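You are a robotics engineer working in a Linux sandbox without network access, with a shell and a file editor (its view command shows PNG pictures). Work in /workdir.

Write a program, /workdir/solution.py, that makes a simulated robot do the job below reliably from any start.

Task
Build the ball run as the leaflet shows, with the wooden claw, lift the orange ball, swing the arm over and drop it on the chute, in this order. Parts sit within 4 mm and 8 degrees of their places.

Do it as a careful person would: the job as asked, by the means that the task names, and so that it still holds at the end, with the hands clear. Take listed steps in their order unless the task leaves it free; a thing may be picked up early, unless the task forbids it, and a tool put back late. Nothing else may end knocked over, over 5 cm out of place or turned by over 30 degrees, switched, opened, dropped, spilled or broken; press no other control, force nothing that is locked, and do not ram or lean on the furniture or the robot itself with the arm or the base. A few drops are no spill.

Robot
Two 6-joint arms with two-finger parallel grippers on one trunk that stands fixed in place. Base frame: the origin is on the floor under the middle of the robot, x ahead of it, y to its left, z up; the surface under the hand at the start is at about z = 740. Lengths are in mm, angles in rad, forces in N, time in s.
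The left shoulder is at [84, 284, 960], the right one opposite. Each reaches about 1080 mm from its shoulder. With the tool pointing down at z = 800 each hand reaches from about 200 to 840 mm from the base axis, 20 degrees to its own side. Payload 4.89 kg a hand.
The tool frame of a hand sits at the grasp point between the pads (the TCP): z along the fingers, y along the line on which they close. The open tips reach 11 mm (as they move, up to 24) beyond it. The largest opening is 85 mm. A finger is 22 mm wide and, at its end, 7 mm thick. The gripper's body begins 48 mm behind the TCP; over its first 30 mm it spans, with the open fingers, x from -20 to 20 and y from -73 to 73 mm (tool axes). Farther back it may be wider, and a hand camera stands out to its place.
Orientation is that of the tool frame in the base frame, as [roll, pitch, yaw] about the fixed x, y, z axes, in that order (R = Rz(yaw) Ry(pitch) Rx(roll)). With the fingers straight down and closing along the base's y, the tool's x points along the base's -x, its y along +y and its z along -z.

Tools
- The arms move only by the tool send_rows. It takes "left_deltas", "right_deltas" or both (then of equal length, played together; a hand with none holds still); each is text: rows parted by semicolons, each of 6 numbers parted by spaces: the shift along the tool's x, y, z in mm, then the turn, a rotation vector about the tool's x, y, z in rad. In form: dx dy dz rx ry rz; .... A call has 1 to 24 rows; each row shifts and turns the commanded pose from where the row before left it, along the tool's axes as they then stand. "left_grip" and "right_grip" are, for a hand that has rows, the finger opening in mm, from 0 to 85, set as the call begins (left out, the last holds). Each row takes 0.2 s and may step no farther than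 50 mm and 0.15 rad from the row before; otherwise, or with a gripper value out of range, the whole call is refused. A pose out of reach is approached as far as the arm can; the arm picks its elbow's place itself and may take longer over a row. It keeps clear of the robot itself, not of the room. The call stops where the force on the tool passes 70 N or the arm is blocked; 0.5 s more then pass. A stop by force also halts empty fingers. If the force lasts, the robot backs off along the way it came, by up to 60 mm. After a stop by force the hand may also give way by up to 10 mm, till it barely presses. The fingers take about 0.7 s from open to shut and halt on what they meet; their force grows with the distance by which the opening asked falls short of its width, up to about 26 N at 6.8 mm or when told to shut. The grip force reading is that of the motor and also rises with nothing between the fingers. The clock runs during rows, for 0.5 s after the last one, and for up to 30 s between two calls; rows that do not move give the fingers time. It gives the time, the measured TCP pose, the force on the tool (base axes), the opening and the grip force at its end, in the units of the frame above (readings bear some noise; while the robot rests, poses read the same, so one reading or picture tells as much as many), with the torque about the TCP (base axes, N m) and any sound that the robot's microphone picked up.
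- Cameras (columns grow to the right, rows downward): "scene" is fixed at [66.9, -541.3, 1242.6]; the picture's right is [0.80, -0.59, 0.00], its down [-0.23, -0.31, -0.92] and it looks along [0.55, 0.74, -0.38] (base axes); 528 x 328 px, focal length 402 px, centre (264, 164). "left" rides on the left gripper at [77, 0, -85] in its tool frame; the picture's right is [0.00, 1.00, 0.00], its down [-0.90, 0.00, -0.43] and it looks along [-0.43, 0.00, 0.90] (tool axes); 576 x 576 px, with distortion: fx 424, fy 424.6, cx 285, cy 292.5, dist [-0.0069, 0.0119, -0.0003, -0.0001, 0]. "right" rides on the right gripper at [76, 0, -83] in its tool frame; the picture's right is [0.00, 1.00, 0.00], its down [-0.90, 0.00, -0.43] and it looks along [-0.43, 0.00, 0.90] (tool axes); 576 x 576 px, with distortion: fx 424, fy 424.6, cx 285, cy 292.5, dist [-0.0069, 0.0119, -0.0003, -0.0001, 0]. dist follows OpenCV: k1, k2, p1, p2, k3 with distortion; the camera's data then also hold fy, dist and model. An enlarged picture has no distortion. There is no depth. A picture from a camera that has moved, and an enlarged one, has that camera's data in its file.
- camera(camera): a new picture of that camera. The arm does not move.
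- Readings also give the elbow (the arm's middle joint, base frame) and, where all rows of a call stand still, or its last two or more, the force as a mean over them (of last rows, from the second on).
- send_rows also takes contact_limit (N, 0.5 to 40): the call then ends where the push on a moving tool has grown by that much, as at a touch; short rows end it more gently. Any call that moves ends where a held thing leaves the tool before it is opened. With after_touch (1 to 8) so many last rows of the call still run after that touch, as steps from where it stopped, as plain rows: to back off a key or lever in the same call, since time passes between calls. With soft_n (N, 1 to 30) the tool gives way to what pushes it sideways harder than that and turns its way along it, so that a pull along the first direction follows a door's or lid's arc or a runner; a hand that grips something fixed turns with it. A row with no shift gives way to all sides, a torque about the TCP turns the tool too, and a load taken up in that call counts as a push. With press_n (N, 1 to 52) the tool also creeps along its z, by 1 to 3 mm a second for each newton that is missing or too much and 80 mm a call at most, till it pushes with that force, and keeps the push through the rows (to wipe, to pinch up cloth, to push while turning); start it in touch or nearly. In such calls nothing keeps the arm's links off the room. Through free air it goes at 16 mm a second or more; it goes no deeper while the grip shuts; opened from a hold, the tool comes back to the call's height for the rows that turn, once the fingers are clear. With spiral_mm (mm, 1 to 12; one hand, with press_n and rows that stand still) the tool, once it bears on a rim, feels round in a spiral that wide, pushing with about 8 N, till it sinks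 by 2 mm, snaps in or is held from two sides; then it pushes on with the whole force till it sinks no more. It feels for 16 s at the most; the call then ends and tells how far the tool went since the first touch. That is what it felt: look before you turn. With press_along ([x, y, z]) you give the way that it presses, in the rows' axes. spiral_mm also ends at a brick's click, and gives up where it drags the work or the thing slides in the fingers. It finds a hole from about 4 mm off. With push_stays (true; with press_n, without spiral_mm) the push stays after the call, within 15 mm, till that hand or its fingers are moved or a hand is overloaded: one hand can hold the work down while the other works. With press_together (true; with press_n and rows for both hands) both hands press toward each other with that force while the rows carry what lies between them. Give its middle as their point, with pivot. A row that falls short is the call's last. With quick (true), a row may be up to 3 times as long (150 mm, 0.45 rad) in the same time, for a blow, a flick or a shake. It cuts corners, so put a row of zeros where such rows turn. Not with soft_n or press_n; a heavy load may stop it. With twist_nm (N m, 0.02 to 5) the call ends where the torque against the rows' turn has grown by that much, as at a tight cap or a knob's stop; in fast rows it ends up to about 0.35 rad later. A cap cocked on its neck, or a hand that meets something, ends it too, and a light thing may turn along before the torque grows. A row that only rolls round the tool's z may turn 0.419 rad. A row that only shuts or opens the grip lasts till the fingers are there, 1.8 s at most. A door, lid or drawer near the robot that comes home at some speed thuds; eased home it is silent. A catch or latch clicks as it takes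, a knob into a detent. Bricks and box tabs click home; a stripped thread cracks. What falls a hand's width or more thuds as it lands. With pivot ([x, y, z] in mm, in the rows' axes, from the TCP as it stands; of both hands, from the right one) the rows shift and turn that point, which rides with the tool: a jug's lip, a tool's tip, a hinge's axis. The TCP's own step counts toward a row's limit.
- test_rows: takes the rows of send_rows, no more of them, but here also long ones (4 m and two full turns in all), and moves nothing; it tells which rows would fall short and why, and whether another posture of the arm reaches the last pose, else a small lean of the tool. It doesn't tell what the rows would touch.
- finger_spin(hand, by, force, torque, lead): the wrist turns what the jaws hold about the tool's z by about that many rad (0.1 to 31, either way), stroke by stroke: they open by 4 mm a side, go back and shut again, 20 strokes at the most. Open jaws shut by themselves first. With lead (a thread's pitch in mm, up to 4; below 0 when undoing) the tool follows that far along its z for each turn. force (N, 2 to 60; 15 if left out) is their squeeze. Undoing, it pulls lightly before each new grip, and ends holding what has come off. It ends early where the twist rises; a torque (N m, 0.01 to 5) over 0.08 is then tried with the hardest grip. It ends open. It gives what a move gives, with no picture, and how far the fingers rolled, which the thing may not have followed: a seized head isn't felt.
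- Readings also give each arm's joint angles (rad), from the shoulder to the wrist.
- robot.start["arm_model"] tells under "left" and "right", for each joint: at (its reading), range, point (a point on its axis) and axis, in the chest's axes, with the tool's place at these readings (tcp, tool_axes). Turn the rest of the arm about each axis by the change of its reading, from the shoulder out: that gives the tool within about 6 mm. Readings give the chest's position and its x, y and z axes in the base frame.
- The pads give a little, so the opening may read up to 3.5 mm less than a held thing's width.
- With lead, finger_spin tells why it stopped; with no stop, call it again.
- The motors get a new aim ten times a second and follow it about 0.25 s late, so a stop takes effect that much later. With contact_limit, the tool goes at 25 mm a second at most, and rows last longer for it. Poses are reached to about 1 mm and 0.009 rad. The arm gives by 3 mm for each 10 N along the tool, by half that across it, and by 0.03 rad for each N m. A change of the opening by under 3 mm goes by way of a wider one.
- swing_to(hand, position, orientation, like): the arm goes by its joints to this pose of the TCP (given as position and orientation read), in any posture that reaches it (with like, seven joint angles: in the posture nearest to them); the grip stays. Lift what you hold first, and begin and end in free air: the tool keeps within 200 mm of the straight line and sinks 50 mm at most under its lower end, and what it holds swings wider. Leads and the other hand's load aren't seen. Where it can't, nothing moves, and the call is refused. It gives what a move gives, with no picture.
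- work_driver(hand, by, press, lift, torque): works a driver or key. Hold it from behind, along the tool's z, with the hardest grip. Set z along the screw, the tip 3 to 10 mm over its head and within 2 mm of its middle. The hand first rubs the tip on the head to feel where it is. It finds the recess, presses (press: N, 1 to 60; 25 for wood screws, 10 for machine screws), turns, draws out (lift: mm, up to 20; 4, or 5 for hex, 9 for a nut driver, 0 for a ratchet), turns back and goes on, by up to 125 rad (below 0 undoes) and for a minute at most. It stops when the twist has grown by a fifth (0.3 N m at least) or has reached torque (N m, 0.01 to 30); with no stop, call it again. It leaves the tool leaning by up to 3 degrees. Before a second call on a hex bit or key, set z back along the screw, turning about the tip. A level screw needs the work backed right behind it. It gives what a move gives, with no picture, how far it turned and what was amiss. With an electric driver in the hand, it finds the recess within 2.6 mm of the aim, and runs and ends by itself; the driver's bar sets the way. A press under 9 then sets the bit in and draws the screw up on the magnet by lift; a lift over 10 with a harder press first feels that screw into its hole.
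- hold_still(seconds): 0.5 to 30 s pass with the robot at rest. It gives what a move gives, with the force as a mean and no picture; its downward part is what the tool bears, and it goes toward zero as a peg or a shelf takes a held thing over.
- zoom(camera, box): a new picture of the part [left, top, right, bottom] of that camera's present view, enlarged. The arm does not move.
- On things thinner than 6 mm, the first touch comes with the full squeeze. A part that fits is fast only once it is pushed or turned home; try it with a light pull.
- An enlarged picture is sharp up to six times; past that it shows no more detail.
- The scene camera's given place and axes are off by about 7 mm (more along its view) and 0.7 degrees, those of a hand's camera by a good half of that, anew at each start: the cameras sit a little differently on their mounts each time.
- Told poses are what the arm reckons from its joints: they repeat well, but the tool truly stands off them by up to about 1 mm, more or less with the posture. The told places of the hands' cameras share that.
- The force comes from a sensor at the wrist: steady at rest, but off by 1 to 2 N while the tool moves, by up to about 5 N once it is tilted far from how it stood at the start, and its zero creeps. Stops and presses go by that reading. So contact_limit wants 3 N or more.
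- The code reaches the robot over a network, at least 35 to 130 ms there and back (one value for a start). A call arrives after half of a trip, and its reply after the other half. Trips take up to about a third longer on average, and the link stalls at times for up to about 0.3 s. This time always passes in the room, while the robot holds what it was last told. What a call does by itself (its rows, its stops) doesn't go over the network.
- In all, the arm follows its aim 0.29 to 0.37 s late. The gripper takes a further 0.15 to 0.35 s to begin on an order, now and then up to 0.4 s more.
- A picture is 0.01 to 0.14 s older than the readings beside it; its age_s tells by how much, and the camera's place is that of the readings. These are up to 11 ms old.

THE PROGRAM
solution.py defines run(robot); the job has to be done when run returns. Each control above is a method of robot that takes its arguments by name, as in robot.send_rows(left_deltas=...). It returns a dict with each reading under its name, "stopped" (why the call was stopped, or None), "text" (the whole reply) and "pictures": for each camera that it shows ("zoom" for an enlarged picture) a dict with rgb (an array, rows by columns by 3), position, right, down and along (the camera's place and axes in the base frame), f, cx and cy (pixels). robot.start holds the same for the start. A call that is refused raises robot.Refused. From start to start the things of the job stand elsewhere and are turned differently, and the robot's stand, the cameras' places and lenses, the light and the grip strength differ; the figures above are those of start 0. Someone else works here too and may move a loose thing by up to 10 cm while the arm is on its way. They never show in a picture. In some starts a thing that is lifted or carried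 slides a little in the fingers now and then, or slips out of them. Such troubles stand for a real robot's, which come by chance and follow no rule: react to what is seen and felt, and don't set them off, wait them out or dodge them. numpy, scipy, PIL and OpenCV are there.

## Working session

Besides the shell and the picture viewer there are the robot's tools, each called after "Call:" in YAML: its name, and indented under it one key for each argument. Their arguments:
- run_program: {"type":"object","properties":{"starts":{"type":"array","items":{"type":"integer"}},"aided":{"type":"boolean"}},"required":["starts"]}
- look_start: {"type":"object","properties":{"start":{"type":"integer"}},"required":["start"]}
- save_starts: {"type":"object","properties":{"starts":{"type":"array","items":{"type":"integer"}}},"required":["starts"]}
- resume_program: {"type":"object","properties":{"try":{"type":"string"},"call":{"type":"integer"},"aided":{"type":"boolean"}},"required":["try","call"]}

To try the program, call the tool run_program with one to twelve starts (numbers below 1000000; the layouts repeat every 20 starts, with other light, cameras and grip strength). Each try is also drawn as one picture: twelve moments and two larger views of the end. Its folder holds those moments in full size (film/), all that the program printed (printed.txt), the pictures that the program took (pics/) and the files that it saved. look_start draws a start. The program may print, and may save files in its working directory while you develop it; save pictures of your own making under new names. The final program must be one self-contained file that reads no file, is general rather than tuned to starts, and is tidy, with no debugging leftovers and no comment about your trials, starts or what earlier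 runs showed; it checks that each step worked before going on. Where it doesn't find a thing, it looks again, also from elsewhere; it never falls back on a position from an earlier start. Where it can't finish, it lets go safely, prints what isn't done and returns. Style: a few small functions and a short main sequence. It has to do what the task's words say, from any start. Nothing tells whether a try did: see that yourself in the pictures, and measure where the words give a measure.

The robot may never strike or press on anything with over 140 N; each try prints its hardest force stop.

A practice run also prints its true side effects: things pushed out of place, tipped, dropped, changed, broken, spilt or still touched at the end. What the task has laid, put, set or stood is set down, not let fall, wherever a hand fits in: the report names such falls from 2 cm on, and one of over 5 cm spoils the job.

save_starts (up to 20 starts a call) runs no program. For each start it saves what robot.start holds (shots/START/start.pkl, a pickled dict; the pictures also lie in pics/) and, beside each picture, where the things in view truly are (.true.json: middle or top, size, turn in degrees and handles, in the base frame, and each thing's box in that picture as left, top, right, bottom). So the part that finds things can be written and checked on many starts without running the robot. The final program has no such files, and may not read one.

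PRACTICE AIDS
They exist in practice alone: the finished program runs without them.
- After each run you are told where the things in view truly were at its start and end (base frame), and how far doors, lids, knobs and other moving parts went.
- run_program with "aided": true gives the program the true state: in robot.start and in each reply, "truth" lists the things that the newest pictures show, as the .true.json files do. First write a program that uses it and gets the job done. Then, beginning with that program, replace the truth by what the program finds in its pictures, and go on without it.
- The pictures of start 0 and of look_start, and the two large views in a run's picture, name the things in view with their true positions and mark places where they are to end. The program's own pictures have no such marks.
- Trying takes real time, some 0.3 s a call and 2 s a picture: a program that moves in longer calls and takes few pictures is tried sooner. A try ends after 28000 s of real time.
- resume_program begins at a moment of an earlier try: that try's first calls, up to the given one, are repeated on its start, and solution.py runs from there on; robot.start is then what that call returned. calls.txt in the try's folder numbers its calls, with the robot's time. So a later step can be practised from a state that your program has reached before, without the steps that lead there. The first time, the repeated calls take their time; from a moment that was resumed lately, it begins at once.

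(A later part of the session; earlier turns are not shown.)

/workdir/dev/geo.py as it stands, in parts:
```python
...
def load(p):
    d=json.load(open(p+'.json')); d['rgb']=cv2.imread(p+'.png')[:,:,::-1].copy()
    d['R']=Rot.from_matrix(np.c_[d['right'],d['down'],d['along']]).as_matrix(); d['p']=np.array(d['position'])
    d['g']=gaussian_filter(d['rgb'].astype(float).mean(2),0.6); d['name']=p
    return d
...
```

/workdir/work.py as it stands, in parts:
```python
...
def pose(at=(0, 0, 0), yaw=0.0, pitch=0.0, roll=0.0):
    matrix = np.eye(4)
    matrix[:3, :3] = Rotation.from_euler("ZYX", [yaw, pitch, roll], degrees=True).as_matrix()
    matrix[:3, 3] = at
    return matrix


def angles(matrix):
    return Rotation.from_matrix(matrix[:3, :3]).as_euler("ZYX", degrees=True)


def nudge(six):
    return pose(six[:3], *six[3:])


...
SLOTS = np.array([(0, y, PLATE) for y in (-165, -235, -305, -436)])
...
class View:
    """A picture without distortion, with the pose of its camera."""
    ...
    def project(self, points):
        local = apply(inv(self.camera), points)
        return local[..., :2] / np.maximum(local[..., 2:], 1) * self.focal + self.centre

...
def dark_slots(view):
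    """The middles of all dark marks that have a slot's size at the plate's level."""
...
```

```bash
cd /workdir && cat dev/log.py dev/t1.py && cat dev/geo.py dev/v.py dev/kin.py
```

```text
import pickle, sys, time
np.set_printoptions(precision=2, suppress=True, linewidth=220)
LOG = []
ORIGIN = []
NOTES = open('notes.txt', 'w')
HANDS = {}
def note(*a):
    t = max([h.reply["time"] for h in HANDS.values()] + [0])
    print("%.0f" % t, *[round(float(x), 2) if isinstance(x, (float, np.floating)) else x for x in a], file=NOTES, flush=True)
def six(T): return np.r_[T[:3, 3], angles(T)].round(1)
def truths():
    r = max((h.reply for h in HANDS.values()), key=lambda r: r["time"])
    return {t["name"]: t for t in r.get("truth", [])}
def true(*names):
    T = truths()
    if not T: return ""
    o = ORIGIN[0]
    return "TRUE " + " ".join(str(t["now"]) if "now" in t else "%s y%d t%d" % ((t["centre"] - o).astype(int), t["yaw"], t["tilt"]) for n in names for k, t in T.items() if n in k)
_init, _look, _follow = Hand.__init__, Hand.look, Hand.follow
def init(s, robot, name, reply): _init(s, robot, name, reply); HANDS[name] = s; reply.pop("arm_model", 0); ORIGIN.extend(np.array(t["centre"]) + (170, 0, -50) for t in reply.get("truth", []) if t["name"] == "orange ball")
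def look(s, *a, **k):
    v = _look(s, *a, **k); f = sys._getframe(1); tag = []
    while f and f.f_code.co_name != "run": tag.append(f.f_code.co_name); f = f.f_back
    LOG.append(dict(tag="/".join(tag[::-1]), hand=s.name, time=s.reply["time"], focal=v.focal, centre=v.centre, told=v.told, camera=v.camera,
        tools={n: h.tool for n, h in HANDS.items()}, openings={n: h.read("opening") for n, h in HANDS.items()}, frame=s.frame, mount=s.mount, truth=truths()))
    v.index = len(LOG) - 1
    return v
def follow(s, poses, grip=None, **o):
    try: return _follow(s, poses, grip, **o)
    finally:
        ex = {k: s.reply.pop(k) for k in list(s.reply) if not k.startswith(("left", "right", "chest", "stopped")) and k not in ("text", "time", "truth", "pictures")}
        if s.reply["stopped"] or ex: note("  .", s.name, s.tool[:3, 3].round(1), s.read("opening"), (s.reply["stopped"] or "").split(": ", 1)[-1][:60], ex or "")
Hand.__init__, Hand.look, Hand.follow = init, look, follow
def save():
    pickle.dump(dict(log=LOG, origin=ORIGIN, cal={n: (h.frame, h.mount) for n, h in HANDS.items()}), open("log.pkl", "wb"))
def survey(h, *tools):
    for t in tools: h.go(t); h.look()
def held(h, at): h.look(at, 150)
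def racked(h, at): h.look(at, 260)
def placed(h, at): h.look(at, 150)
def main(robot):
    reply = dict(robot.start); left, right = Hand(robot, "left", reply), Hand(robot, "right", reply)
    find_deck(left, right); note(six(right.frame), ORIGIN[0])
    left.go(REST["left"])
    calibrate(right)
    survey(right, pointing((-300, -330, 280), 50, 0), pointing((-310, -150, 300)))
    right.go(REST["right"])
    left.frame = right.frame
    survey(left, pointing((-280, 110, 290)))
    calibrate(left)
    left.go(pointing((-270, -150, 260), -30, 25))
    left.go(pointing((-260, -10, 230), -60, 38))
    for name, y0, top, slot in [("tall", -435, 85, 0), ("middle", -490, 75, 1), ("short", -380, 65, 2), ("backstop", -545, 98, 3)]:
        g = pointing((-3, 0, top - 3), 0, 22)
        home, place = pose((-155, y0, 0)), pose(SLOTS[slot] - (0, 0, 8.5))
        right.go(pointing((-158, y0, 170), 0, 22), grip=20)
        if slot == 0: racked(right, (-155, -460, 50)); racked(left, (-155, -460, 50))
        right.go(raised(home @ g, 30)); note(name, true(name))
        right.touch(home @ g)
        note("grip", right.grip(0), true(name)); hold = inv(right.tool) @ home
        def rep(w): note(" ", w, apply(right.tool @ hold, (0, 0, (top + 12 * (slot < 3)) / 2)).round(1), right.read("opening"), true(name))
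        try:
            right.go(raised(home @ g, 25), step=20); rep("up")
            right.go(pose((-80, y0, 25)) @ g, step=30); rep("out")
            right.go(pose((-75, y0, 70)) @ g, step=30); rep("out")
            right.go(raised(place @ g, 70), step=30); rep("over")
            right.settle(raised(place @ g, 14)); rep("above")
            held(left, place[:3, 3] + (0, 0, 55))
            right.touch(raised(place @ g, -2), 4, 2); rep("touch")
            if (right.tool @ hold)[2, 3] > 2.5:
                right.follow([right.tool] * 3, press_n=7, spiral_mm=3, press_along=list(-right.tool[2, :3])); rep("spiral")
        except Trouble as e:
            note("TROUBLE", e, true(name)); reply.update(robot.hold_still(seconds=1)); note(true(name)); right.look()
        right.grip(25)
        t = right.tool.copy(); t[2, 3] = 170; right.go(t); note(" end", true(name, "plate"))
        placed(left, place[:3, 3] + (0, 0, 50))
    note(true("chute", "roll", "boom"))
def run(robot):
    try: main(robot)
    finally: save()
import numpy as np, cv2, json
from scipy.spatial.transform import Rotation as Rot
from scipy.optimize import least_squares
from scipy.ndimage import map_coordinates, gaussian_filter
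np.set_printoptions(precision=2,suppress=True,linewidth=170)
def load(p):
    d=json.load(open(p+'.json')); d['rgb']=cv2.imread(p+'.png')[:,:,::-1].copy()
    d['R']=Rot.from_matrix(np.c_[d['right'],d['down'],d['along']]).as_matrix(); d['p']=np.array(d['position'])
    d['g']=gaussian_filter(d['rgb'].astype(float).mean(2),0.6); d['name']=p
    return d
def camof(v,c):
    return v['p']+v['R']@c[:3], v['R']@Rot.from_rotvec(c[3:6]/1000).as_matrix(), v['f']*(1+c[6]/1000)
def proj(v,P,c=np.zeros(7)):
    p,R,f=camof(v,c); q=(np.asarray(P,float)-p)@R
    return q[...,:2]/q[...,2:]*f+[v['cx'],v['cy']]
def ray(v,uv,c):
    p,R,f=camof(v,c); d=R@np.r_[(np.array(uv)-[v['cx'],v['cy']])/f,1]; return p,d/np.linalg.norm(d)
def onplane(v,uv,c,n,d0):
    p,d=ray(v,uv,c); n=np.array(n,float); return p+d*(d0-n@p)/(n@d)
def tri(obs):
    A=np.zeros((3,3));b=np.zeros(3)
    for v,uv,c in obs:
        p,d=ray(v,uv,c);M=np.eye(3)-np.outer(d,d);A+=M;b+=M@p
    X=np.linalg.solve(A,b); return X,[np.round(proj(v,X,c)-uv,1) for v,uv,c in obs]
def seg(a,b,n,pol=0,m=0.12):
    a=np.array(a,float);b=np.array(b,float);t=np.linspace(m,1-m,n)[:,None]
    return np.c_[a+(b-a)*t,np.tile((b-a)/np.linalg.norm(b-a),(n,1)),np.full(n,pol)]
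def search(v,E,c,r):
    uv=proj(v,E[:,:3],c);t=proj(v,E[:,:3]+E[:,3:6]*.5,c)-uv;t/=np.linalg.norm(t,axis=1)[:,None];n=np.c_[-t[:,1],t[:,0]]
    s=np.arange(-r-1,r+1.01,.25)
    prof=0
    for o in (-1,0,1):
        X=uv[:,None]+n[:,None]*s[None,:,None]+t[:,None]*o
        prof=prof+map_coordinates(v['g'],[X[...,1],X[...,0]],order=1,mode='nearest')/3
    g=prof[:,8:]-prof[:,:-8]; s=s[4:-4]
    g=np.where(E[:,6:7]==0,abs(g),g*E[:,6:7])
    k=g.argmax(1);w=g.max(1)
    ok=(w>8)&(uv>3).all(1)&(uv<572).all(1)&(k>0)&(k<len(s)-1)
    nn=(uv-[v['cx'],v['cy']])/v['f']; ok&=~((nn[:,1]>0.17)&(abs(nn[:,0])>0.28))
    return uv+n*s[k][:,None],n,ok
def draw(v,P,c,out=None,sc=2,col=(0,255,255)):
    im=cv2.resize(v['rgb'][:,:,::-1],None,fx=sc,fy=sc,interpolation=cv2.INTER_CUBIC)
    for u in proj(v,P,c): cv2.circle(im,tuple(np.round(((u+.5)*sc-.5)*16).astype(int).tolist()),14,col,-1,cv2.LINE_AA,4)
    im=cv2.rotate(im,cv2.ROTATE_180)
    if out: cv2.imwrite(out,im)
    return im
def ortho(v,c,o,ex,ey,xr,yr,sc,grid=10):
    xs=np.arange(xr[0],xr[1],1/sc);ys=np.arange(yr[1],yr[0],-1/sc)
    P=np.array(o,float)+xs[None,:,None]*np.array(ex,float)+ys[:,None,None]*np.array(ey,float)
    uv=proj(v,P,c).astype(np.float32)
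    im=cv2.remap(v['rgb'][:,:,::-1],uv[...,0],uv[...,1],cv2.INTER_CUBIC)
    im=(255*(im/255.)**0.7).astype(np.uint8)
    o=im.copy()
    for x in range(int(np.ceil(xr[0]/grid))*grid,xr[1],grid):
        u=int(round((x-xr[0])*sc));cv2.line(o,(u,0),(u,9999),(255,255,0),1)
    for y in range(int(np.ceil(yr[0]/grid))*grid,yr[1],grid):
        u=int(round((yr[1]-y)*sc));cv2.line(o,(0,u),(9999,u),(255,255,0),1)
    im=cv2.addWeighted(im,.75,o,.25,0)
    for x in range(int(np.ceil(xr[0]/grid))*grid,xr[1],grid): cv2.putText(im,str(x),(int((x-xr[0])*sc)-8,10),0,.35,(0,255,255))
    for y in range(int(np.ceil(yr[0]/grid))*grid,yr[1],grid): cv2.putText(im,str(y),(0,int((yr[1]-y)*sc)+4),0,.35,(0,255,255))
    return im
import sys; sys.path.insert(0,'/workdir/dev')
from sheet import sheet
sheet(sys.argv[4:],sys.argv[1],int(sys.argv[2]),float(sys.argv[3]),rot=True)
import numpy as np,pickle
from scipy.spatial.transform import Rotation as Rot
from scipy.optimize import least_squares
from base import rz,ry,rx,DOWN
AM=pickle.load(open('/workdir/shots/0/start.pkl','rb'))['arm_model']
J=[0,1,3,4,5,6]
def fk(h,q):
    m=AM[h];R=np.eye(3);t=np.array([0,0,960.]);pts=[]
    for j,a in zip(J,q):
        p=np.array(m['point'][j]);pts.append(R@p+t)
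        Q=Rot.from_rotvec(np.array(m['axis'][j])*(a-m['at'][j])).as_matrix()
        t=t+R@(p-Q@p);R=R@Q
    return R@m['tcp']+t,R@np.array(m['tool_axes']).T,pts
def ik(h,p,R,q0=None):
    m=AM[h];q0=np.array(m['at'])[J] if q0 is None else q0
    lo,hi=np.array(m['range'])[J].T.copy();lo[-1]=-7;hi[-1]=7
    def f(q):
        a,b,_=fk(h,q);return np.r_[a-p,200*Rot.from_matrix(b@R.T).as_rotvec()]
    s=least_squares(f,q0,bounds=(lo,hi));return s.x,np.linalg.norm(s.fun)
def clear(h,q,O):
    p,R,pts=fk(h,q);w=p-R[:,2]*242
    chain=[(pts[2],pts[3],50),(pts[3]+(pts[3]-pts[4])*.2,pts[4],50),(pts[4],w,48),(w-R[:,2]*20,p-R[:,2]*90,45)]
    d=1e9
    for a,b,r in chain:
        P=a+(b-a)*np.linspace(0,1,12)[:,None]-O
        for lo,hi in [((55,-675,1030),(320,-385,1050)),((55,70,1030),(320,360,1050)),((85,-650,1050),(320,-420,1170)),((85,100,1050),(320,340,1150))]:
            d=min(d,np.linalg.norm(P-np.clip(P,lo,hi),axis=1).min()-r)
    return d
OS=[(685,80),(685,280),(735,280),(835,80),(835,280),(885,130),(885,280)]
def check(name,h,p,R):
    o=[]
    for O in OS:
        O=np.array([*O,0.]);q,e=ik(h,O+p,R);o.append('%s el%.2f w%.1f,%.1f c%d'%('ok' if e<.1 else 'X%d'%e,q[2],q[4],q[5],clear(h,q,O)))
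    print(name,h,' | '.join(o))
if __name__=='__main__':
    print(OS)
    for l in (20,25):
        check('tall%d'%l,'right',[0,-165,870],ry(-l)@DOWN)
        check('back%d'%l,'right',[0,-436,830],ry(-l)@DOWN)
    check('rack','right',[-155,-545,830],ry(-25)@DOWN)
    check('roll near','right',[-43,-375,810],rz(90)@DOWN)
    check('roll side','right',[0,-418,810],ry(-20)@DOWN)
    for l in (0,15): check('chute%d'%l,'right',[0,-270,880],rz(90)@ry(-l)@DOWN)
    for l in (0,15): check('chuteR%d'%l,'right',[0,-270,880],rz(-90)@ry(l)@DOWN)
    for h in ('left','right'):
      for l in (0,20,35):
        check('blue up l%d'%l,h,[4,0,950],ry(-l)@DOWN)
      for l in (0,20,35):
        check('red end l%d'%l,h,[52,-111,925],ry(-l)@DOWN)
```

```bash
cd /workdir && cat dev/base.py dev/e4.py && ls runs/009_start21 runs/009_start21/pics && cat runs/009_start21/notes.txt && ls shots/0 shots/0/pics
```

```text
import numpy as np, cv2, pickle
from scipy.spatial.transform import Rotation as Rot
np.set_printoptions(precision=3,suppress=True,linewidth=200)
DOWN=np.diag([-1.,1.,-1.])
def rz(d): return Rot.from_euler('z',d,degrees=True).as_matrix()
def ry(d): return Rot.from_euler('y',d,degrees=True).as_matrix()
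def rx(d): return Rot.from_euler('x',d,degrees=True).as_matrix()
class Rig:
    def __init__(s,robot):
        s.robot=robot; s.last=robot.start; s.cmd={h:s.pose(h) for h in ('left','right')}
    def pose(s,h):
        return np.array(s.last[h+'_position'],float), Rot.from_euler('xyz',s.last[h+'_orientation']).as_matrix()
    def rows(s,p0,R0,way):
        out=[]
        for p,R in way:
            out.append(' '.join('%.5f'%v for v in np.r_[R0.T@(p-p0),Rot.from_matrix(R0.T@R).as_rotvec()]))
            p0,R0=p,R
        return '; '.join(out)
    def line(s,p0,R0,p,R,step=45,turn=0.14):
        w=Rot.from_matrix(R0.T@R).as_rotvec()
        n=int(max(1,np.ceil(np.linalg.norm(p-p0)/step),np.ceil(np.linalg.norm(w)/turn)))
        return [(p0+(p-p0)*k/n,R0@Rot.from_rotvec(w*k/n).as_matrix()) for k in range(1,n+1)]
    def follow(s,h,way,grip=None,say=True,**kw):
        p,R=way[-1]
        while way:
            a={h+'_deltas':s.rows(*s.cmd[h],way[:24])}; s.cmd[h]=way[:24][-1]; way=way[24:]
            if grip is not None: a[h+'_grip']=grip
            s.last=s.robot.send_rows(**a,**kw)
            if s.last['stopped'] or 'press_n' in kw or 'soft_n' in kw: s.cmd[h]=s.pose(h)
            if s.last['stopped']: break
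        q,Q=s.pose(h)
        ex={k:v for k,v in s.last.items() if not k.startswith(('left','right','chest')) and not k.startswith('stopped') and k not in('text','time','truth','pictures','stopped')}
        if say or s.last['stopped']: print(h[0],s.last['time'],np.round(q,1),'err',np.round(q-p,1),np.round(1000*Rot.from_matrix(Q@R.T).as_rotvec()),'F',s.last[h+'_contact_force'],'op',s.last[h+'_opening'],s.last[h+'_grasp_force'],(s.last['stopped'] or '')[:90],ex or '')
        return s.last
    def move(s,h,p=None,R=None,grip=None,step=45,turn=0.14,wait=0,**kw):
        p0,R0=s.cmd[h]
        p=p0 if p is None else np.array(p,float); R=R0 if R is None else R
        return s.follow(h,s.line(p0,R0,p,R,step,turn)+[(p,R)]*wait,grip,**kw)
    def cam(s,h,eye,at,up=(0,0,1)):
        a=np.array(at,float)-eye;a/=np.linalg.norm(a)
        d=np.array(up,float);d-=a*(d@a);d/=np.linalg.norm(d)
        r=np.cross(d,a)
        C=np.c_[r,d,a]; T=np.c_[[0,1,0],[-.9026,0,-.4305],[-.4305,0,.9026]]
        R=Rot.from_matrix(C@T.T).as_matrix()
        return s.move(h,np.array(eye)-R@[77,0,-85],R,wait=3,say=False)
    def snap(s,h,at=None,size=100):
        if at is None: return s.robot.zoom(camera=h,box=[0,0,576,576])
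        p,R=s.pose(h);q=np.c_[[0,1,0],[-.9026,0,-.4305],[-.4305,0,.9026]].T@(R.T@(at-p)-[77,0,-85])
        u=q[:2]/q[2]*424+[285,292];r=min(size/2/q[2]*424,288);u=np.clip(u,r,576-r)
        return s.robot.zoom(camera=h,box=[int(u[0]-r),int(u[1]-r),int(u[0]+r),int(u[1]+r)])
    def truth(s,*names):
        for t in s.last.get('truth',[]):
            if any(n in t['name'] for n in names): print('   TRUE',t['name'],*[t[k] for k in ('centre','yaw','tilt','foot_top_z','now','handles') if k in t])
def run(robot):
    g=Rig(robot); O=np.array([735,280,0.]); C=O+[0,-290,763]
    g.move('right',O+[-300,-560,1050],ry(-22)@DOWN,say=False)
    g.cam('right',O+[-330,-480,1050],O+[-60,0,800])
    def boom(t,b): return O+[0,0,854], rz(t)@ry(b)
    def red(t,b,c,back=0):
        o,B=boom(t,b); R=B@rz(c-11-45)@ry(-40)@DOWN
        return o+B@([-128,-13,0]+rz(c)@[0,-39,-8])-R[:,2]*(14+back),R
    def blue(t,b,back=0):
        o,B=boom(t,b); R=B@rz(-20)@ry(-45)@DOWN
        return o+B@[-50,0,81]-R[:,2]*(17+back),R
    def T(): g.truth('claw','boom','turret','ball'); print('     torque',g.last['left_wrist_torque'])
    def T(): print('      ',[t.get('now',t['centre']) for n in ('wooden claw','arm boom','arm turret','orange ball') for t in g.last['truth'] if t['name']==n],'torque',g.last['left_wrist_torque'])
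    def take(f,*a):
        g.move('left',*f(*a,back=90),grip=36,say=False); g.move('left',*f(*a,back=25),step=20,say=False);g.snap('left')
        g.move('left',*f(*a),step=5,contact_limit=5); T(); g.move('left',grip=0,wait=3); T(); g.snap('right',f(*a)[0],260)
    def leave():
        g.move('left',grip=36,wait=3); T(); p,R=g.cmd['left']; g.move('left',p-R[:,2]*90,step=25,say=False); T()
    g.move('left',O+[-200,50,1120],say=False)
    take(red,0,34.8,0)
    for c in (7,14,21): g.follow('left',[red(0,34.8,x) for x in np.linspace(c-7,c,4)[1:]]); T()
    leave()
    take(blue,0,34.8)
    for b in (26,17,8,0.3): g.follow('left',[blue(0,x) for x in np.linspace(b+8,b,4)[1:]]); T()
    leave()
    take(red,0,0,21)
    for c in (15,9,6,4,2,0): g.follow('left',[red(0,0,x) for x in np.linspace(c+2,c,3)[1:]]); T()
    leave()
    take(blue,0,0)
    for b in (8,16,25,33): g.follow('left',[blue(0,x) for x in np.linspace(b-8,b,4)[1:]]); T()
    for t in (15,30,45,60,75,90): g.follow('left',[blue(x,33) for x in np.linspace(t-15,t,5)[1:]]); T()
    g.follow('left',[blue(90,x) for x in (31,29)]); T();g.snap('right',O+[0,-100,900],300)
    leave()
    take(red,90,29,4)
    g.snap('left')
    leave()
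runs/009_start21:
calls.txt
film
film.png
log.pkl
notes.txt
pics
printed.txt
solution.py

runs/009_start21/pics:
000_left.json
000_left.png
000_right.json
000_right.png
000_scene.json
000_scene.png
005_zoom.json
005_zoom.png
010_zoom.json
010_zoom.png
014_zoom.json
014_zoom.png
017_zoom.json
017_zoom.png
021_zoom.json
021_zoom.png
024_zoom.json
024_zoom.png
028_zoom.json
028_zoom.png
033_zoom.json
033_zoom.png
037_zoom.json
037_zoom.png
040_zoom.json
040_zoom.png
044_zoom.json
044_zoom.png
048_zoom.json
048_zoom.png
054_zoom.json
054_zoom.png
056_zoom.json
056_zoom.png
069_zoom.json
069_zoom.png
077_zoom.json
077_zoom.png
095_zoom.json
095_zoom.png
102_zoom.json
102_zoom.png
119_zoom.json
119_zoom.png
126_zoom.json
126_zoom.png
140_zoom.json
140_zoom.png
144_zoom.json
144_zoom.png
7 [833.7  75.5 754.   -0.6   0.    0. ] [835.  80. 754.]
28 calib right 16 0.26 [-4.04 -0.78 -2.53 -0.21  0.5  -0.37] [836.82  78.02 753.57] -0.23
61 calib left 16 0.21 [ 1.08 -3.64 -2.54 -0.25 -0.6  -0.41] [835.86  78.51 755.43] -0.12
72 tall TRUE [-155 -435   48] y0 t0
77 grip 6.0 TRUE [-155 -436   49] y0 t1
78   up [-155.4 -435.2   72.6] 6.0 TRUE [-155 -436   73] y0 t1
80   out [ -80.3 -434.7   73.2] 6.0 TRUE [ -80 -435   73] y0 t1
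81   out [ -75.7 -434.8  118.4] 6.0 TRUE [ -76 -436  119] y0 t0
85   over [   0.2 -164.9  118.1] 6.0 TRUE [   1 -166  118] y0 t0
86   above [  -0.4 -165.2   62.4] 6.0 TRUE [   0 -166   62] y0 t0
90   . right [  -3.  -165.3   91.3] 6.0 the force on the tool changed by as much as was asked; the c 
90   touch [  -0.5 -165.2   57.5] 6.0 TRUE [   0 -166   58] y0 t1
96   . right [  -4.7 -162.5   82.8] 6.0 it sank and bears again, or is held from two sides; the comm {'the right tool went since the first touch': [-1.7, 2.5, -8.6]}
96   spiral [  -1.9 -162.5   49. ] 6.0 TRUE [  -1 -164   49] y-1 t0
99  end TRUE [  -1 -164   49] y-1 t0 [   0 -289    7] y-90 t0
104 middle TRUE [-155 -490   43] y0 t0
109 grip 6.0 TRUE [-155 -491   43] y0 t1
110   up [-153.7 -489.6   68.9] 6.0 TRUE [-154 -490   69] y0 t1
112   out [ -79.1 -489.4   68.6] 6.0 TRUE [ -79 -491   68] y0 t0
113   out [ -74.8 -489.9  114. ] 6.0 TRUE [ -75 -491  114] y0 t0
117   over [   0.5 -235.   115.5] 6.0 TRUE [   1 -236  115] y0 t1
122   above [   0.2 -235.5   58.1] 6.0 TRUE [   1 -237   58] y0 t0
126   . right [  -3.3 -234.5   80.5] 6.0 the force on the tool changed by as much as was asked; the c 
126   touch [   0.6 -234.4   52.5] 6.0 TRUE [   1 -236   52] y0 t0
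131   . right [  -3.9 -232.    71.8] 6.0 it sank and bears again, or is held from two sides; the comm {'the right tool went since the first touch': [-0.4, 2.7, -8.5]}
131   spiral [   0.1 -231.9   43.8] 6.0 TRUE [   1 -233   44] y0 t0
135  end TRUE [   1 -233   44] y0 t0 [   1 -289    7] y-90 t0
140 short TRUE [-155 -380   39] y0 t0
144 grip 6.0 TRUE [-155 -380   39] y0 t0
145   up [-154.9 -380.9   64.6] 6.0 TRUE [-155 -381   65] y0 t0
147   out [ -79.3 -380.    64.6] 6.0 TRUE [ -79 -380   65] y0 t1
148   out [ -74.2 -380.8  110.1] 6.0 TRUE [ -74 -381  110] y0 t0
150   over [  -0.5 -305.3  109.5] 6.0 TRUE [   0 -306  110] y0 t0
155   above [   0.7 -306.1   53.1] 6.0 TRUE [   1 -306   53] y0 t1
159   . right [  -2.7 -305.2   70.2] 6.0 the force on the tool changed by as much as was asked; the c 
159   touch [   0.6 -305.9   47.7] 6.0 TRUE [   1 -306   48] y0 t0
165   . right [  -2.2 -302.2   61.7] 6.0 it sank and bears again, or is held from two sides; the comm {'the right tool went since the first touch': [0.7, 3.0, -8.5]}
165   spiral [   1.1 -302.8   39.2] 6.0 TRUE [   2 -303   39] y0 t0
168  end TRUE [   2 -304   39] y0 t0 [   1 -289    7] y-90 t0
173 backstop TRUE [-155 -545   49] y0 t0
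178 grip 6.0 TRUE [-155 -545   49] y0 t0
179   up [-154.8 -544.4   73.6] 6.0 TRUE [-155 -545   74] y0 t1
180   out [ -79.2 -545.2   73.2] 6.0 TRUE [ -79 -546   74] y0 t0
182   out [ -75.  -545.2  119.2] 6.0 TRUE [ -75 -546  120] y0 t1
184   over [   1.1 -436.7  119.2] 0.0 TRUE [  -7 -405   17] y5 t90
185   . right [  -2.5 -436.4  165.4] 0.0 the held thing left the tool; the commanded pose is now the  
185 TROUBLE the right hand stopped in row 1 (right hand): the held thing left the tool; the commanded pose is now the measured one TRUE [  -7 -405   17] y5 t90
186 TRUE [  -7 -405   17] y5 t90
190  end TRUE [  -7 -405   17] y5 t90 [   1 -289    7] y-90 t0
191 TRUE [-155 -253   19] y87 t0 [-270  -65   18] y-163 t10 34.2
shots/0:
pics
start.pkl

shots/0/pics:
000_left.json
000_left.png
000_left.true.json
000_right.json
000_right.png
000_right.true.json
000_scene.json
000_scene.png
000_scene.true.json
```

View /workdir/start0/pics/000_scene.png

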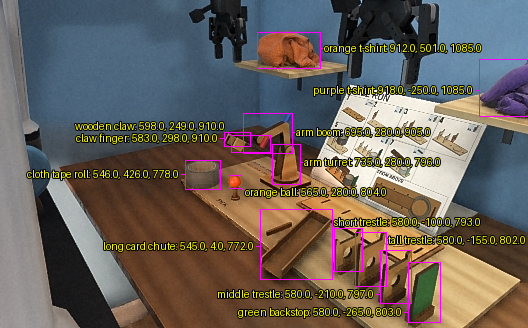

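```bash
cd /workdir && cat dev/sheet.py && python dev/v.py /tmp/a.png 4 0.7 $(ls runs/009_start21/pics/*_zoom.png | head -12) && cat shots/0/pics/000_scene.true.json | head -c 2500
```

```text
import cv2, numpy as np, sys
def sheet(files,out,cols,scale=1.0,rot=False):
    ims=[cv2.imread(f) for f in files]
    if rot: ims=[cv2.rotate(i,cv2.ROTATE_180) for i in ims]
    ims=[cv2.resize(i,None,fx=scale,fy=scale,interpolation=cv2.INTER_AREA if scale<1 else cv2.INTER_CUBIC) for i in ims]
    h=max(i.shape[0] for i in ims);w=max(i.shape[1] for i in ims)
    rows=(len(ims)+cols-1)//cols
    S=np.zeros((rows*h,cols*w,3),np.uint8)
    for k,i in enumerate(ims):
        S[k//cols*h:k//cols*h+i.shape[0],k%cols*w:k%cols*w+i.shape[1]]=i
        cv2.putText(S,'/'.join(files[k].split('/')[-3:]).replace('pics/','')[:-4],(k%cols*w+4,k//cols*h+14),0,0.45,(0,255,255),1)
    cv2.imwrite(out,S)
if __name__=='__main__':
    sheet(sys.argv[4:],sys.argv[1],int(sys.argv[2]),float(sys.argv[3]))
{"time_s": 0.0, "things": [{"name": "tall trestle", "centre": [580.0, -155.0, 802.0], "size": [68.0, 6.0, 97.0], "yaw": 0.0, "tilt": 0, "foot_top_z": [754.0, 851.0], "box": [355, 232, 386, 286]}, {"name": "middle trestle", "centre": [580.0, -210.0, 797.0], "size": [68.0, 6.0, 87.0], "yaw": 0.0, "tilt": 0, "foot_top_z": [754.0, 841.0], "box": [380, 250, 411, 303]}, {"name": "short trestle", "centre": [580.0, -100.0, 793.0], "size": [68.0, 6.0, 77.0], "yaw": 0.0, "tilt": 0, "foot_top_z": [754.0, 831.0], "box": [334, 228, 362, 271]}, {"name": "long card chute", "centre": [545.0, 4.0, 772.0], "size": [200.0, 50.0, 33.0], "yaw": -162.0, "tilt": 13, "foot_top_z": [743.0, 801.0], "box": [260, 209, 332, 279]}, {"name": "cloth tape roll", "centre": [546.0, 426.0, 778.0], "size": [96.0, 96.0, 48.0], "yaw": 159.0,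 "tilt": 0, "foot_top_z": [754.0, 802.0], "box": [185, 160, 220, 189]}, {"name": "green backstop", "centre": [580.0, -265.0, 803.0], "size": [56.0, 6.0, 98.0], "yaw": 0.0, "tilt": 0, "foot_top_z": [754.0, 852.0], "box": [408, 262, 440, 322]}, {"name": "wooden claw", "centre": [598.0, 249.0, 910.0], "handles": [[624.0, 228.0, 919.0]], "moves": "turns", "axis": [0.57, 0.0, 0.82], "pivot": [612.0, 267.0, 901.0], "now": 0.0, "shut_open": [0.0, 22.0], "box": [231, 135, 270, 152]}, {"name": "orange ball", "centre": [565.0, 280.0, 804.0], "size": [33.0, 33.0, 33.0], "yaw": 90.0, "tilt": 0, "foot_top_z": [788.0, 821.0], "box": [229, 175, 241, 188]}, {"name": "claw finger", "centre": [583.0, 298.0, 910.0], "moves": "turns", "axis": [-0.57, 0.0, -0.82], "pivot": [612.0, 293.0, 901.0], "now": 0.0, "shut_open": [0.0, 22.0], "box": [224, 132, 250, 146]}, {"name": "arm boom", "centre": [695.0, 280.0, 905.0], "handles": [[739.0, 280.0, 947.0]], "moves": "turns", "axis": [0.0, 1.0, 0.0], "pivot": [735.0, 280.0, 854.0], "now": 34.8, "shut_open": [0.0, 35.0], "box": [243, 113, 292, 153]}, {"name": "orange t-shirt", "centre": [912.0, 501.0, 1085.0], "corners": [[825.0, 462.0, 1060.0], [883.0, 386.0, 1060.0], [1014.0, 458.0, 1052.0], [879.0, 594.0, 1097.0]], "top_z": 1145.0, "own_corners": [[885.0, 543.0, 1051.0], [922.0, 504.0, 1051.0], [888.0, 392.0, 1051.0], [878.0, 470.0, 1051.0]], "lies_open": 0.16, "neck": [897.0, 479.0, 1120.0], "box": [257, 32, 320, 68]}, {"name": "arm turret", "centre": [735.0, 280.0, 796.0], "moves": "turns", "axis": [0.0, 0.0, 1.0], "pivot": [735.0, 280.0, 772.0], "now": 0.0, "shut_open": [0.0, 90.0], "box": [272, 144, 300, 184]}, {"name": "purple t-
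```

View /tmp/a.png

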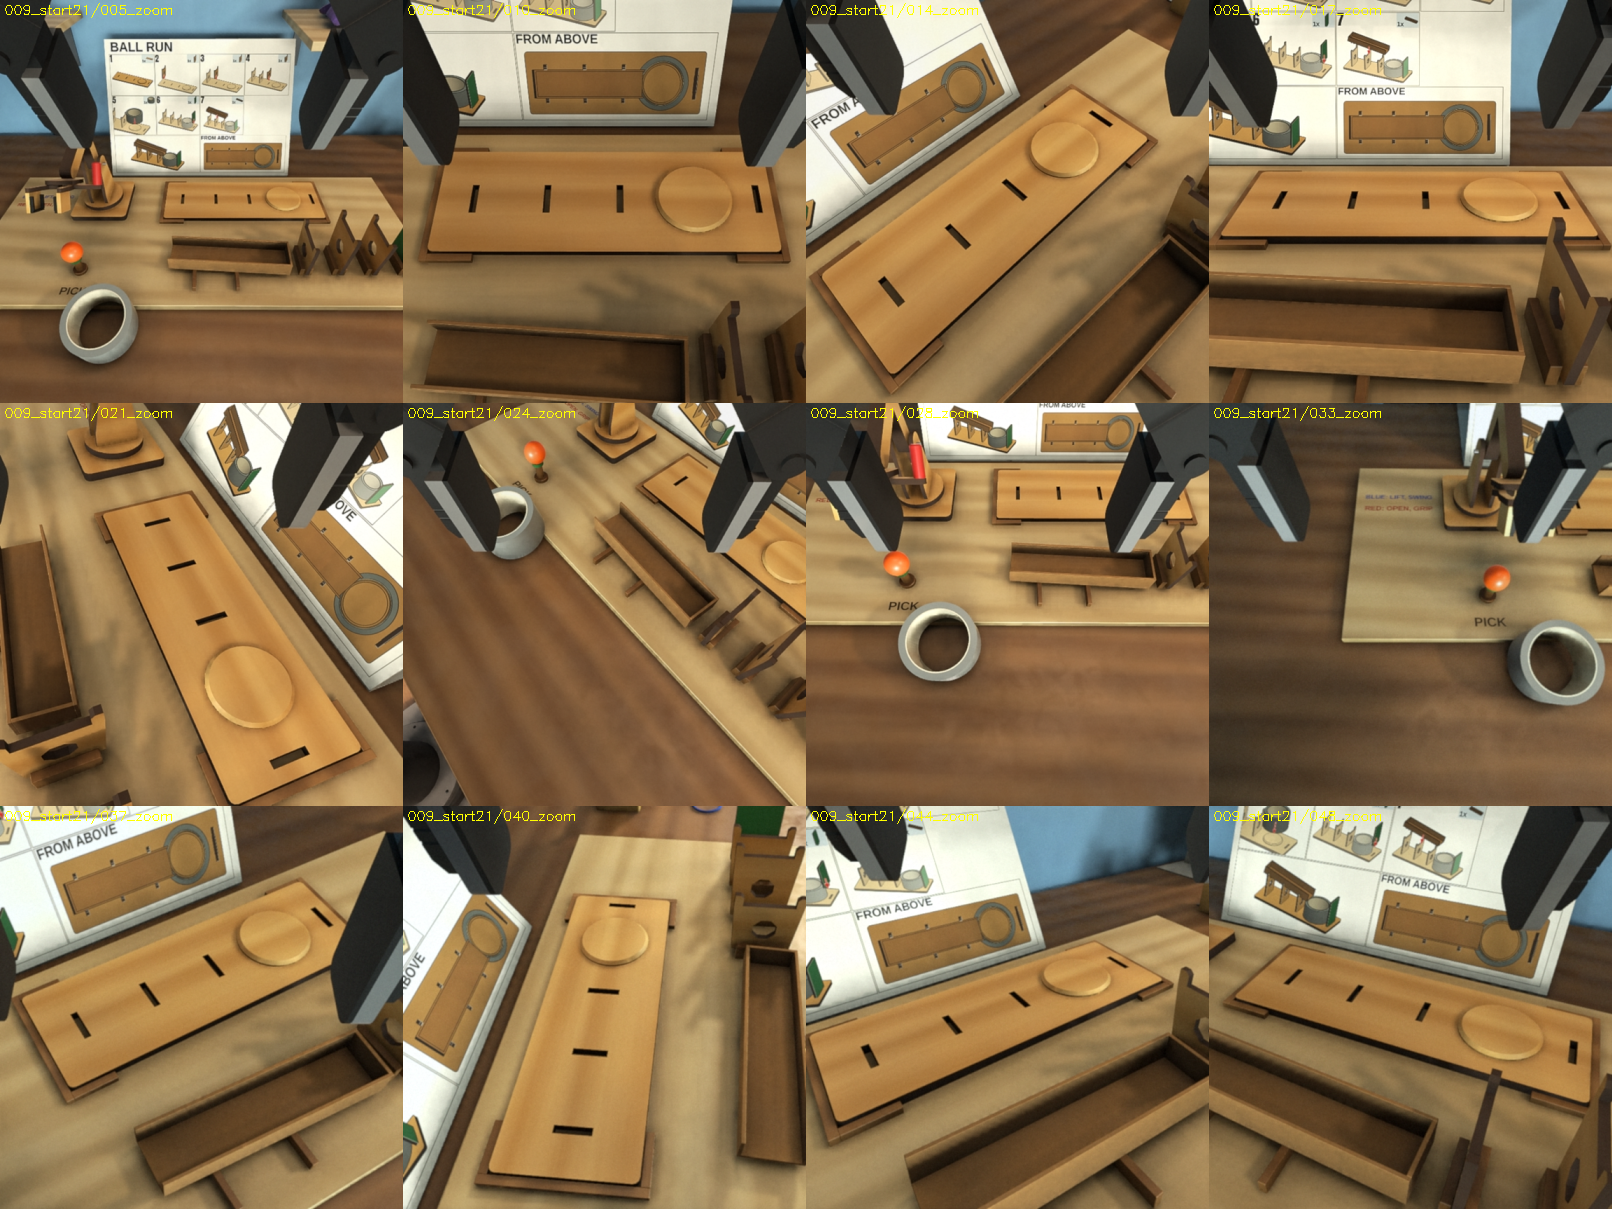

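```bash
cd /workdir && cat > dev/off.py <<'EOF'
"""offline helpers"""
import sys, glob, pickle, numpy as np, cv2, types
sys.path.insert(0,'/workdir')
import work as W
from work import *
np.set_printoptions(precision=2,suppress=True,linewidth=200)
def six(T): return np.r_[T[:3,3],angles(T)].round(1)
class Run:
    def __init__(s,d):
        s.dir=d; D=pickle.load(open(d+'/log.pkl','rb')); s.log=D['log']; s.cal=D['cal']; s.origin=D['origin'][0] if D['origin'] else None
        s.files=sorted(glob.glob(d+'/pics/*_zoom.png'),key=lambda f:int(f.split('/')[-1].split('_')[0]))[-len(s.log):]
    def view(s,i,cal=True):
        L=s.log[i]; t=L['told']
        pic=dict(rgb=cv2.imread(s.files[i])[:,:,::-1].copy(),f=L['focal'],cx=L['centre'][0],cy=L['centre'][1],position=t[:3,3],right=t[:3,0],down=t[:3,1],along=t[:3,2])
        f,m=s.cal[L['hand']] if cal else (L['frame'],L['mount'])
        v=W.View(pic,types.SimpleNamespace(frame=f,mount=m)); v.index=i; v.log=L; return v
    def idx(s,tag,hand=None): return [i for i,L in enumerate(s.log) if tag in L['tag'] and hand in (None,L['hand'])]
    def true(s,i,name):
        for k,t in s.log[i]['truth'].items():
            if name in k: return np.array(t['centre'])-s.origin,t.get('yaw'),t.get('tilt')
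EOF
cat > /tmp/c.py <<'EOF'
import sys; sys.path.insert(0,'/workdir/dev')
from off import *
r=Run('runs/009_start21')
for h in ('right','left'):
    S=[]
    for i in r.idx('calibrate',h):
        v=r.view(i); S+=[(v,s,v.project(m)) for s in SLOTS for m in dark_slots(v) if norm(s-m)<10]
        print(v.focal,v.centre)
    F=pose(r.origin)
    for name,w in [('free',[0,0,0,0]),('z',[0,0,10,0]),('true',[10,10,10,10])]:
      for pf in (100,.01):
        def res(x):
            out=[]
            for v,s,p in S:
                v.camera=inv(F@pose(x[6:9],x[9]))@v.told@nudge(x[:6]); out.append((v.project(s)-v.centre)*(1+x[10]/100)+v.centre-p)
            return np.r_[np.ravel(out),x[6:10]*w,x[:3]/100,x[10]*pf]
        f=least_squares(res,np.zeros(11)); sd=np.sqrt(np.diag(inv(f.jac.T@f.jac)))*.3
        print(h,name,f.x,'rms %.2f'%f.fun[:len(S)*2].std(),'sd',sd[6:])
EOF
python /tmp/c.py; python -c "import cv2,scipy,numpy;print(cv2.__version__,scipy.__version__,numpy.__version__)"
```

```text
586.4 [285.1 240.8]
548.2 [239.3 318.8]
547.0 [282.7 301.3]
554.6 [365.  305.3]
right free [-4.33 -1.02 -2.5  -0.23  0.55 -0.4   1.64 -1.93 -0.45 -0.2   0.  ] rms 0.27 sd [0.63 0.14 0.35 0.12 0.  ]
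right free [-4.26 -1.04 -4.08 -0.23  0.53 -0.42  1.63 -1.96 -0.38 -0.19  0.44] rms 0.26 sd [0.63 0.14 0.36 0.12 0.48]
right z [-4.27 -0.55 -2.86 -0.22  0.54 -0.37  1.73 -1.95 -0.   -0.21  0.  ] rms 0.27 sd [0.62 0.14 0.03 0.12 0.  ]
right z [-4.2  -0.67 -4.77 -0.23  0.52 -0.4   1.69 -1.99 -0.   -0.2   0.56] rms 0.27 sd [0.62 0.14 0.03 0.12 0.46]
right true [-5.92 -0.43 -2.96 -0.61  1.   -0.37  0.   -0.15 -0.01  0.11 -0.  ] rms 0.89 sd [0.03 0.03 0.03 0.02 0.  ]
right true [-6.21  0.06  4.11 -0.58  1.06 -0.27  0.   -0.13 -0.01  0.09 -2.06] rms 0.87 sd [0.03 0.03 0.03 0.02 0.41]
659.4 [325.3 134.7]
635.3 [202.5 320. ]
585.1 [229.2 349.8]
624.0 [368.1 274.5]
left free [ 1.18 -3.73 -2.52 -0.25 -0.61 -0.43  0.85 -1.52  1.49 -0.12  0.  ] rms 0.19 sd [0.28 0.12 0.41 0.06 0.  ]
left free [ 1.33 -4.16 -4.26 -0.25 -0.63 -0.48  0.84 -1.48  1.41 -0.12  0.49] rms 0.18 sd [0.28 0.13 0.42 0.06 0.45]
left z [ 0.85 -5.06 -1.87 -0.27 -0.55 -0.47  0.79 -1.35  0.01 -0.09  0.  ] rms 0.27 sd [0.28 0.11 0.03 0.06 0.  ]
left z [ 1.08 -5.62 -4.52 -0.27 -0.57 -0.54  0.78 -1.3   0.01 -0.09  0.73] rms 0.26 sd [0.28 0.12 0.03 0.06 0.44]
left true [ 1.2  -4.87 -2.06 -0.47 -0.47 -0.4   0.02 -0.09 -0.    0.1   0.  ] rms 0.66 sd [0.03 0.03 0.03 0.02 0.  ]
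left true [ 1.82 -6.45 -9.36 -0.47 -0.55 -0.62  0.02 -0.09 -0.    0.09  2.01] rms 0.62 sd [0.03 0.03 0.03 0.02 0.43]
4.12.0 1.16.1 2.3.5
```

```bash
cd /workdir && python -c "
import pickle,numpy as np
np.set_printoptions(precision=2,suppress=True,linewidth=200)
for s in (0,7):
  d=pickle.load(open('shots/%d/start.pkl'%s,'rb')); print(d['chest position'],d['chest axes'])
  for h in ('left','right'):
    m=d['arm_model'][h]
    print(h,m['tcp']); print(np.c_[m['at'],m['range'],m['point'],m['axis']])
"
python - <<'EOF'
import json,glob,numpy as np
for s in range(20):
    T={}
    for f in glob.glob('/workdir/shots/%d/pics/*.true.json'%s):
        for t in json.load(open(f))['things']: T[t['name']]=t
    O=np.array(T['orange ball']['centre'])+(170,0,-50)
    print(s,O[:2],*[(n,(T[k]['centre']-O).astype(int).tolist(),T[k]['yaw'],T[k]['tilt']) for n in ('chute','roll') for k in T if n in k])
EOF
```

```text
[0.0, 0.1, 960.2] [[1.0, 0.0, 0.0], [0.0, 1.0, 0.0], [0.0, 0.0, 1.0]]
left [617.0, 380.2, 148.8]
[[ -0.17  -2.97   2.97  60.   420.     0.     0.     0.    -1.  ]
 [  0.12  -1.66   1.95  83.6  284.     0.    -0.17   0.99   0.  ]
 [  0.     0.     0.    83.6  284.     0.     0.     0.     0.  ]
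 [  1.53   0.03   2.86 111.4  421.8  421.9   -0.17   0.99   0.  ]
 [  1.65  -1.15   4.76 496.4  488.5  390.7    0.17  -0.99   0.  ]
 [  1.57  -2.97   2.97 518.1  363.4  390.7    0.99   0.17   0.  ]
 [ -0.17  -3.05   3.05 616.8  380.4  290.8   -0.     0.     1.  ]]
right [534.2, -169.4, 185.3]
[[   0.23   -2.97    2.97   60.   -420.      0.      0.      0.      1.  ]
 [   0.06   -1.66    1.95   28.   -285.8     0.     -0.23    0.97    0.  ]
 [   0.      0.      0.     28.   -285.8     0.      0.      0.      0.  ]
 [   1.5     0.03    2.86   84.9  -406.9   424.1    -0.23    0.97    0.  ]
 [   1.56   -1.15    4.76  466.2  -316.1   427.3     0.23   -0.97    0.  ]
 [   1.57   -2.97    2.97  436.8  -192.5   427.3    -0.97   -0.23   -0.  ]
 [   0.23   -3.05    3.05  534.1  -169.4   327.3     0.     -0.     -1.  ]]
[0.2, -0.1, 960.0] [[1.0, 0.0, 0.0], [0.0, 1.0, 0.0], [0.0, 0.0, 1.0]]
left [577.5, 242.8, 102.3]
[[  0.08  -2.97   2.97  60.   420.     0.     0.     0.    -1.  ]
 [  0.11  -1.66   1.95  48.7  282.5    0.     0.08   1.     0.  ]
 [  0.     0.     0.    48.7  282.5    0.     0.     0.     0.  ]
 [  1.66   0.03   2.86 105.2  409.3  422.5    0.08   1.     0.  ]
 [  1.77  -1.15   4.76 488.   377.8  344.3   -0.08  -1.     0.  ]
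 [  1.57  -2.97   2.97 477.6  251.3  344.3    1.    -0.08   0.  ]
 [  0.08  -3.05   3.05 577.4  243.   244.4   -0.     0.     1.  ]]
right [511.3, -229.7, 180.5]
[[   0.12   -2.97    2.97   60.   -420.      0.      0.      0.      1.  ]
 [  -0.05   -1.66    1.95   43.3  -283.      0.     -0.12    0.99    0.  ]
 [   0.      0.      0.     43.3  -283.      0.      0.      0.      0.  ]
 [   1.62    0.03    2.86   38.9  -415.5   424.5    -0.12    0.99    0.  ]
 [   1.57   -1.15    4.76  428.   -368.    422.8     0.12   -0.99    0.  ]
 [   1.57   -2.97    2.97  412.6  -241.9   422.8    -0.99   -0.12    0.  ]
 [   0.12   -3.05    3.05  511.6  -229.7   322.6    -0.      0.     -1.  ]]
0 [735. 280.] ('chute', [-190, -276, 18], -162.0, 13) ('roll', [-189, 146, 24], 159.0, 0)
1 [835.  80.] ('chute', [-155, -253, 19], 87.0, 0) ('roll', [-270, -65, 18], -163.0, 10)
2 [835. 180.] ('chute', [-137, -259, 19], 110.0, 4) ('roll', [-99, 146, 24], -144.0, 0)
3 [735. 230.] ('chute', [-139, -164, 17], 89.0, 5) ('roll', [-184, 212, 22], -85.0, 15)
4 [735. 180.] ('chute', [-164, -135, 18], -84.0, 1) ('roll', [-253, 117, 20], -73.0, 13)
5 [735. 180.] ('chute', [-198, -253, 17], -3.0, 19) ('roll', [-190, 210, 22], -172.0, 16)
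6 [685. 230.] ('chute', [-148, -150, 19], -99.0, 1) ('roll', [-129, 161, 24], 160.0, 0)
7 [885. 130.] ('chute', [-124, -170, 18], -96.0, 4) ('roll', [-189, 147, 24], -122.0, 0)
8 [835. 280.] ('chute', [-209, -170, 15], -6.0, 13) ('roll', [-71, 157, 24], 46.0, 0)
9 [735. 180.] ('chute', [-244, -252, 11], -64.0, 16) ('roll', [-141, 178, 24], -121.0, 0)
10 [735. 230.] ('chute', [-214, -290, 15], 23.0, 11) ('roll', [-195, 132, 24], 100.0, 0)
11 [735. 180.] ('chute', [-256, -1, 5], -87.0, 8) ('roll', [-127, 132, 24], 8.0, 0)
12 [685. 180.] ('chute', [-146, -269, 19], -125.0, 0) ('roll', [-193, 213, 21], -157.0, 15)
13 [685. 130.] ('chute', [-249, 22, 8], -87.0, 28) ('roll', [-120, 211, 22], -147.0, 16)
14 [735. 280.] ('chute', [-253, -256, 11], 70.0, 19) ('roll', [-84, 136, 24], 70.0, 0)
15 [685.  80.] ('chute', [-199, -206, 19], 47.0, 2) ('roll', [-225, 188, 20], -20.0, 13)
16 [735. 180.] ('chute', [-254, -264, 9], 101.0, 10) ('roll', [-257, 69, 20], -3.0, 12)
17 [685. 230.] ('chute', [-183, -163, 16], 140.0, 6) ('roll', [-229, 188, 20], 39.0, 13)
18 [685.  80.] ('chute', [-255, -155, 7], 67.0, 5) ('roll', [-185, 142, 24], 100.0, 0)
19 [785.  80.] ('chute', [-168, -173, 18], 112.0, 5) ('roll', [-107, 114, 24], -135.0, 0)
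```

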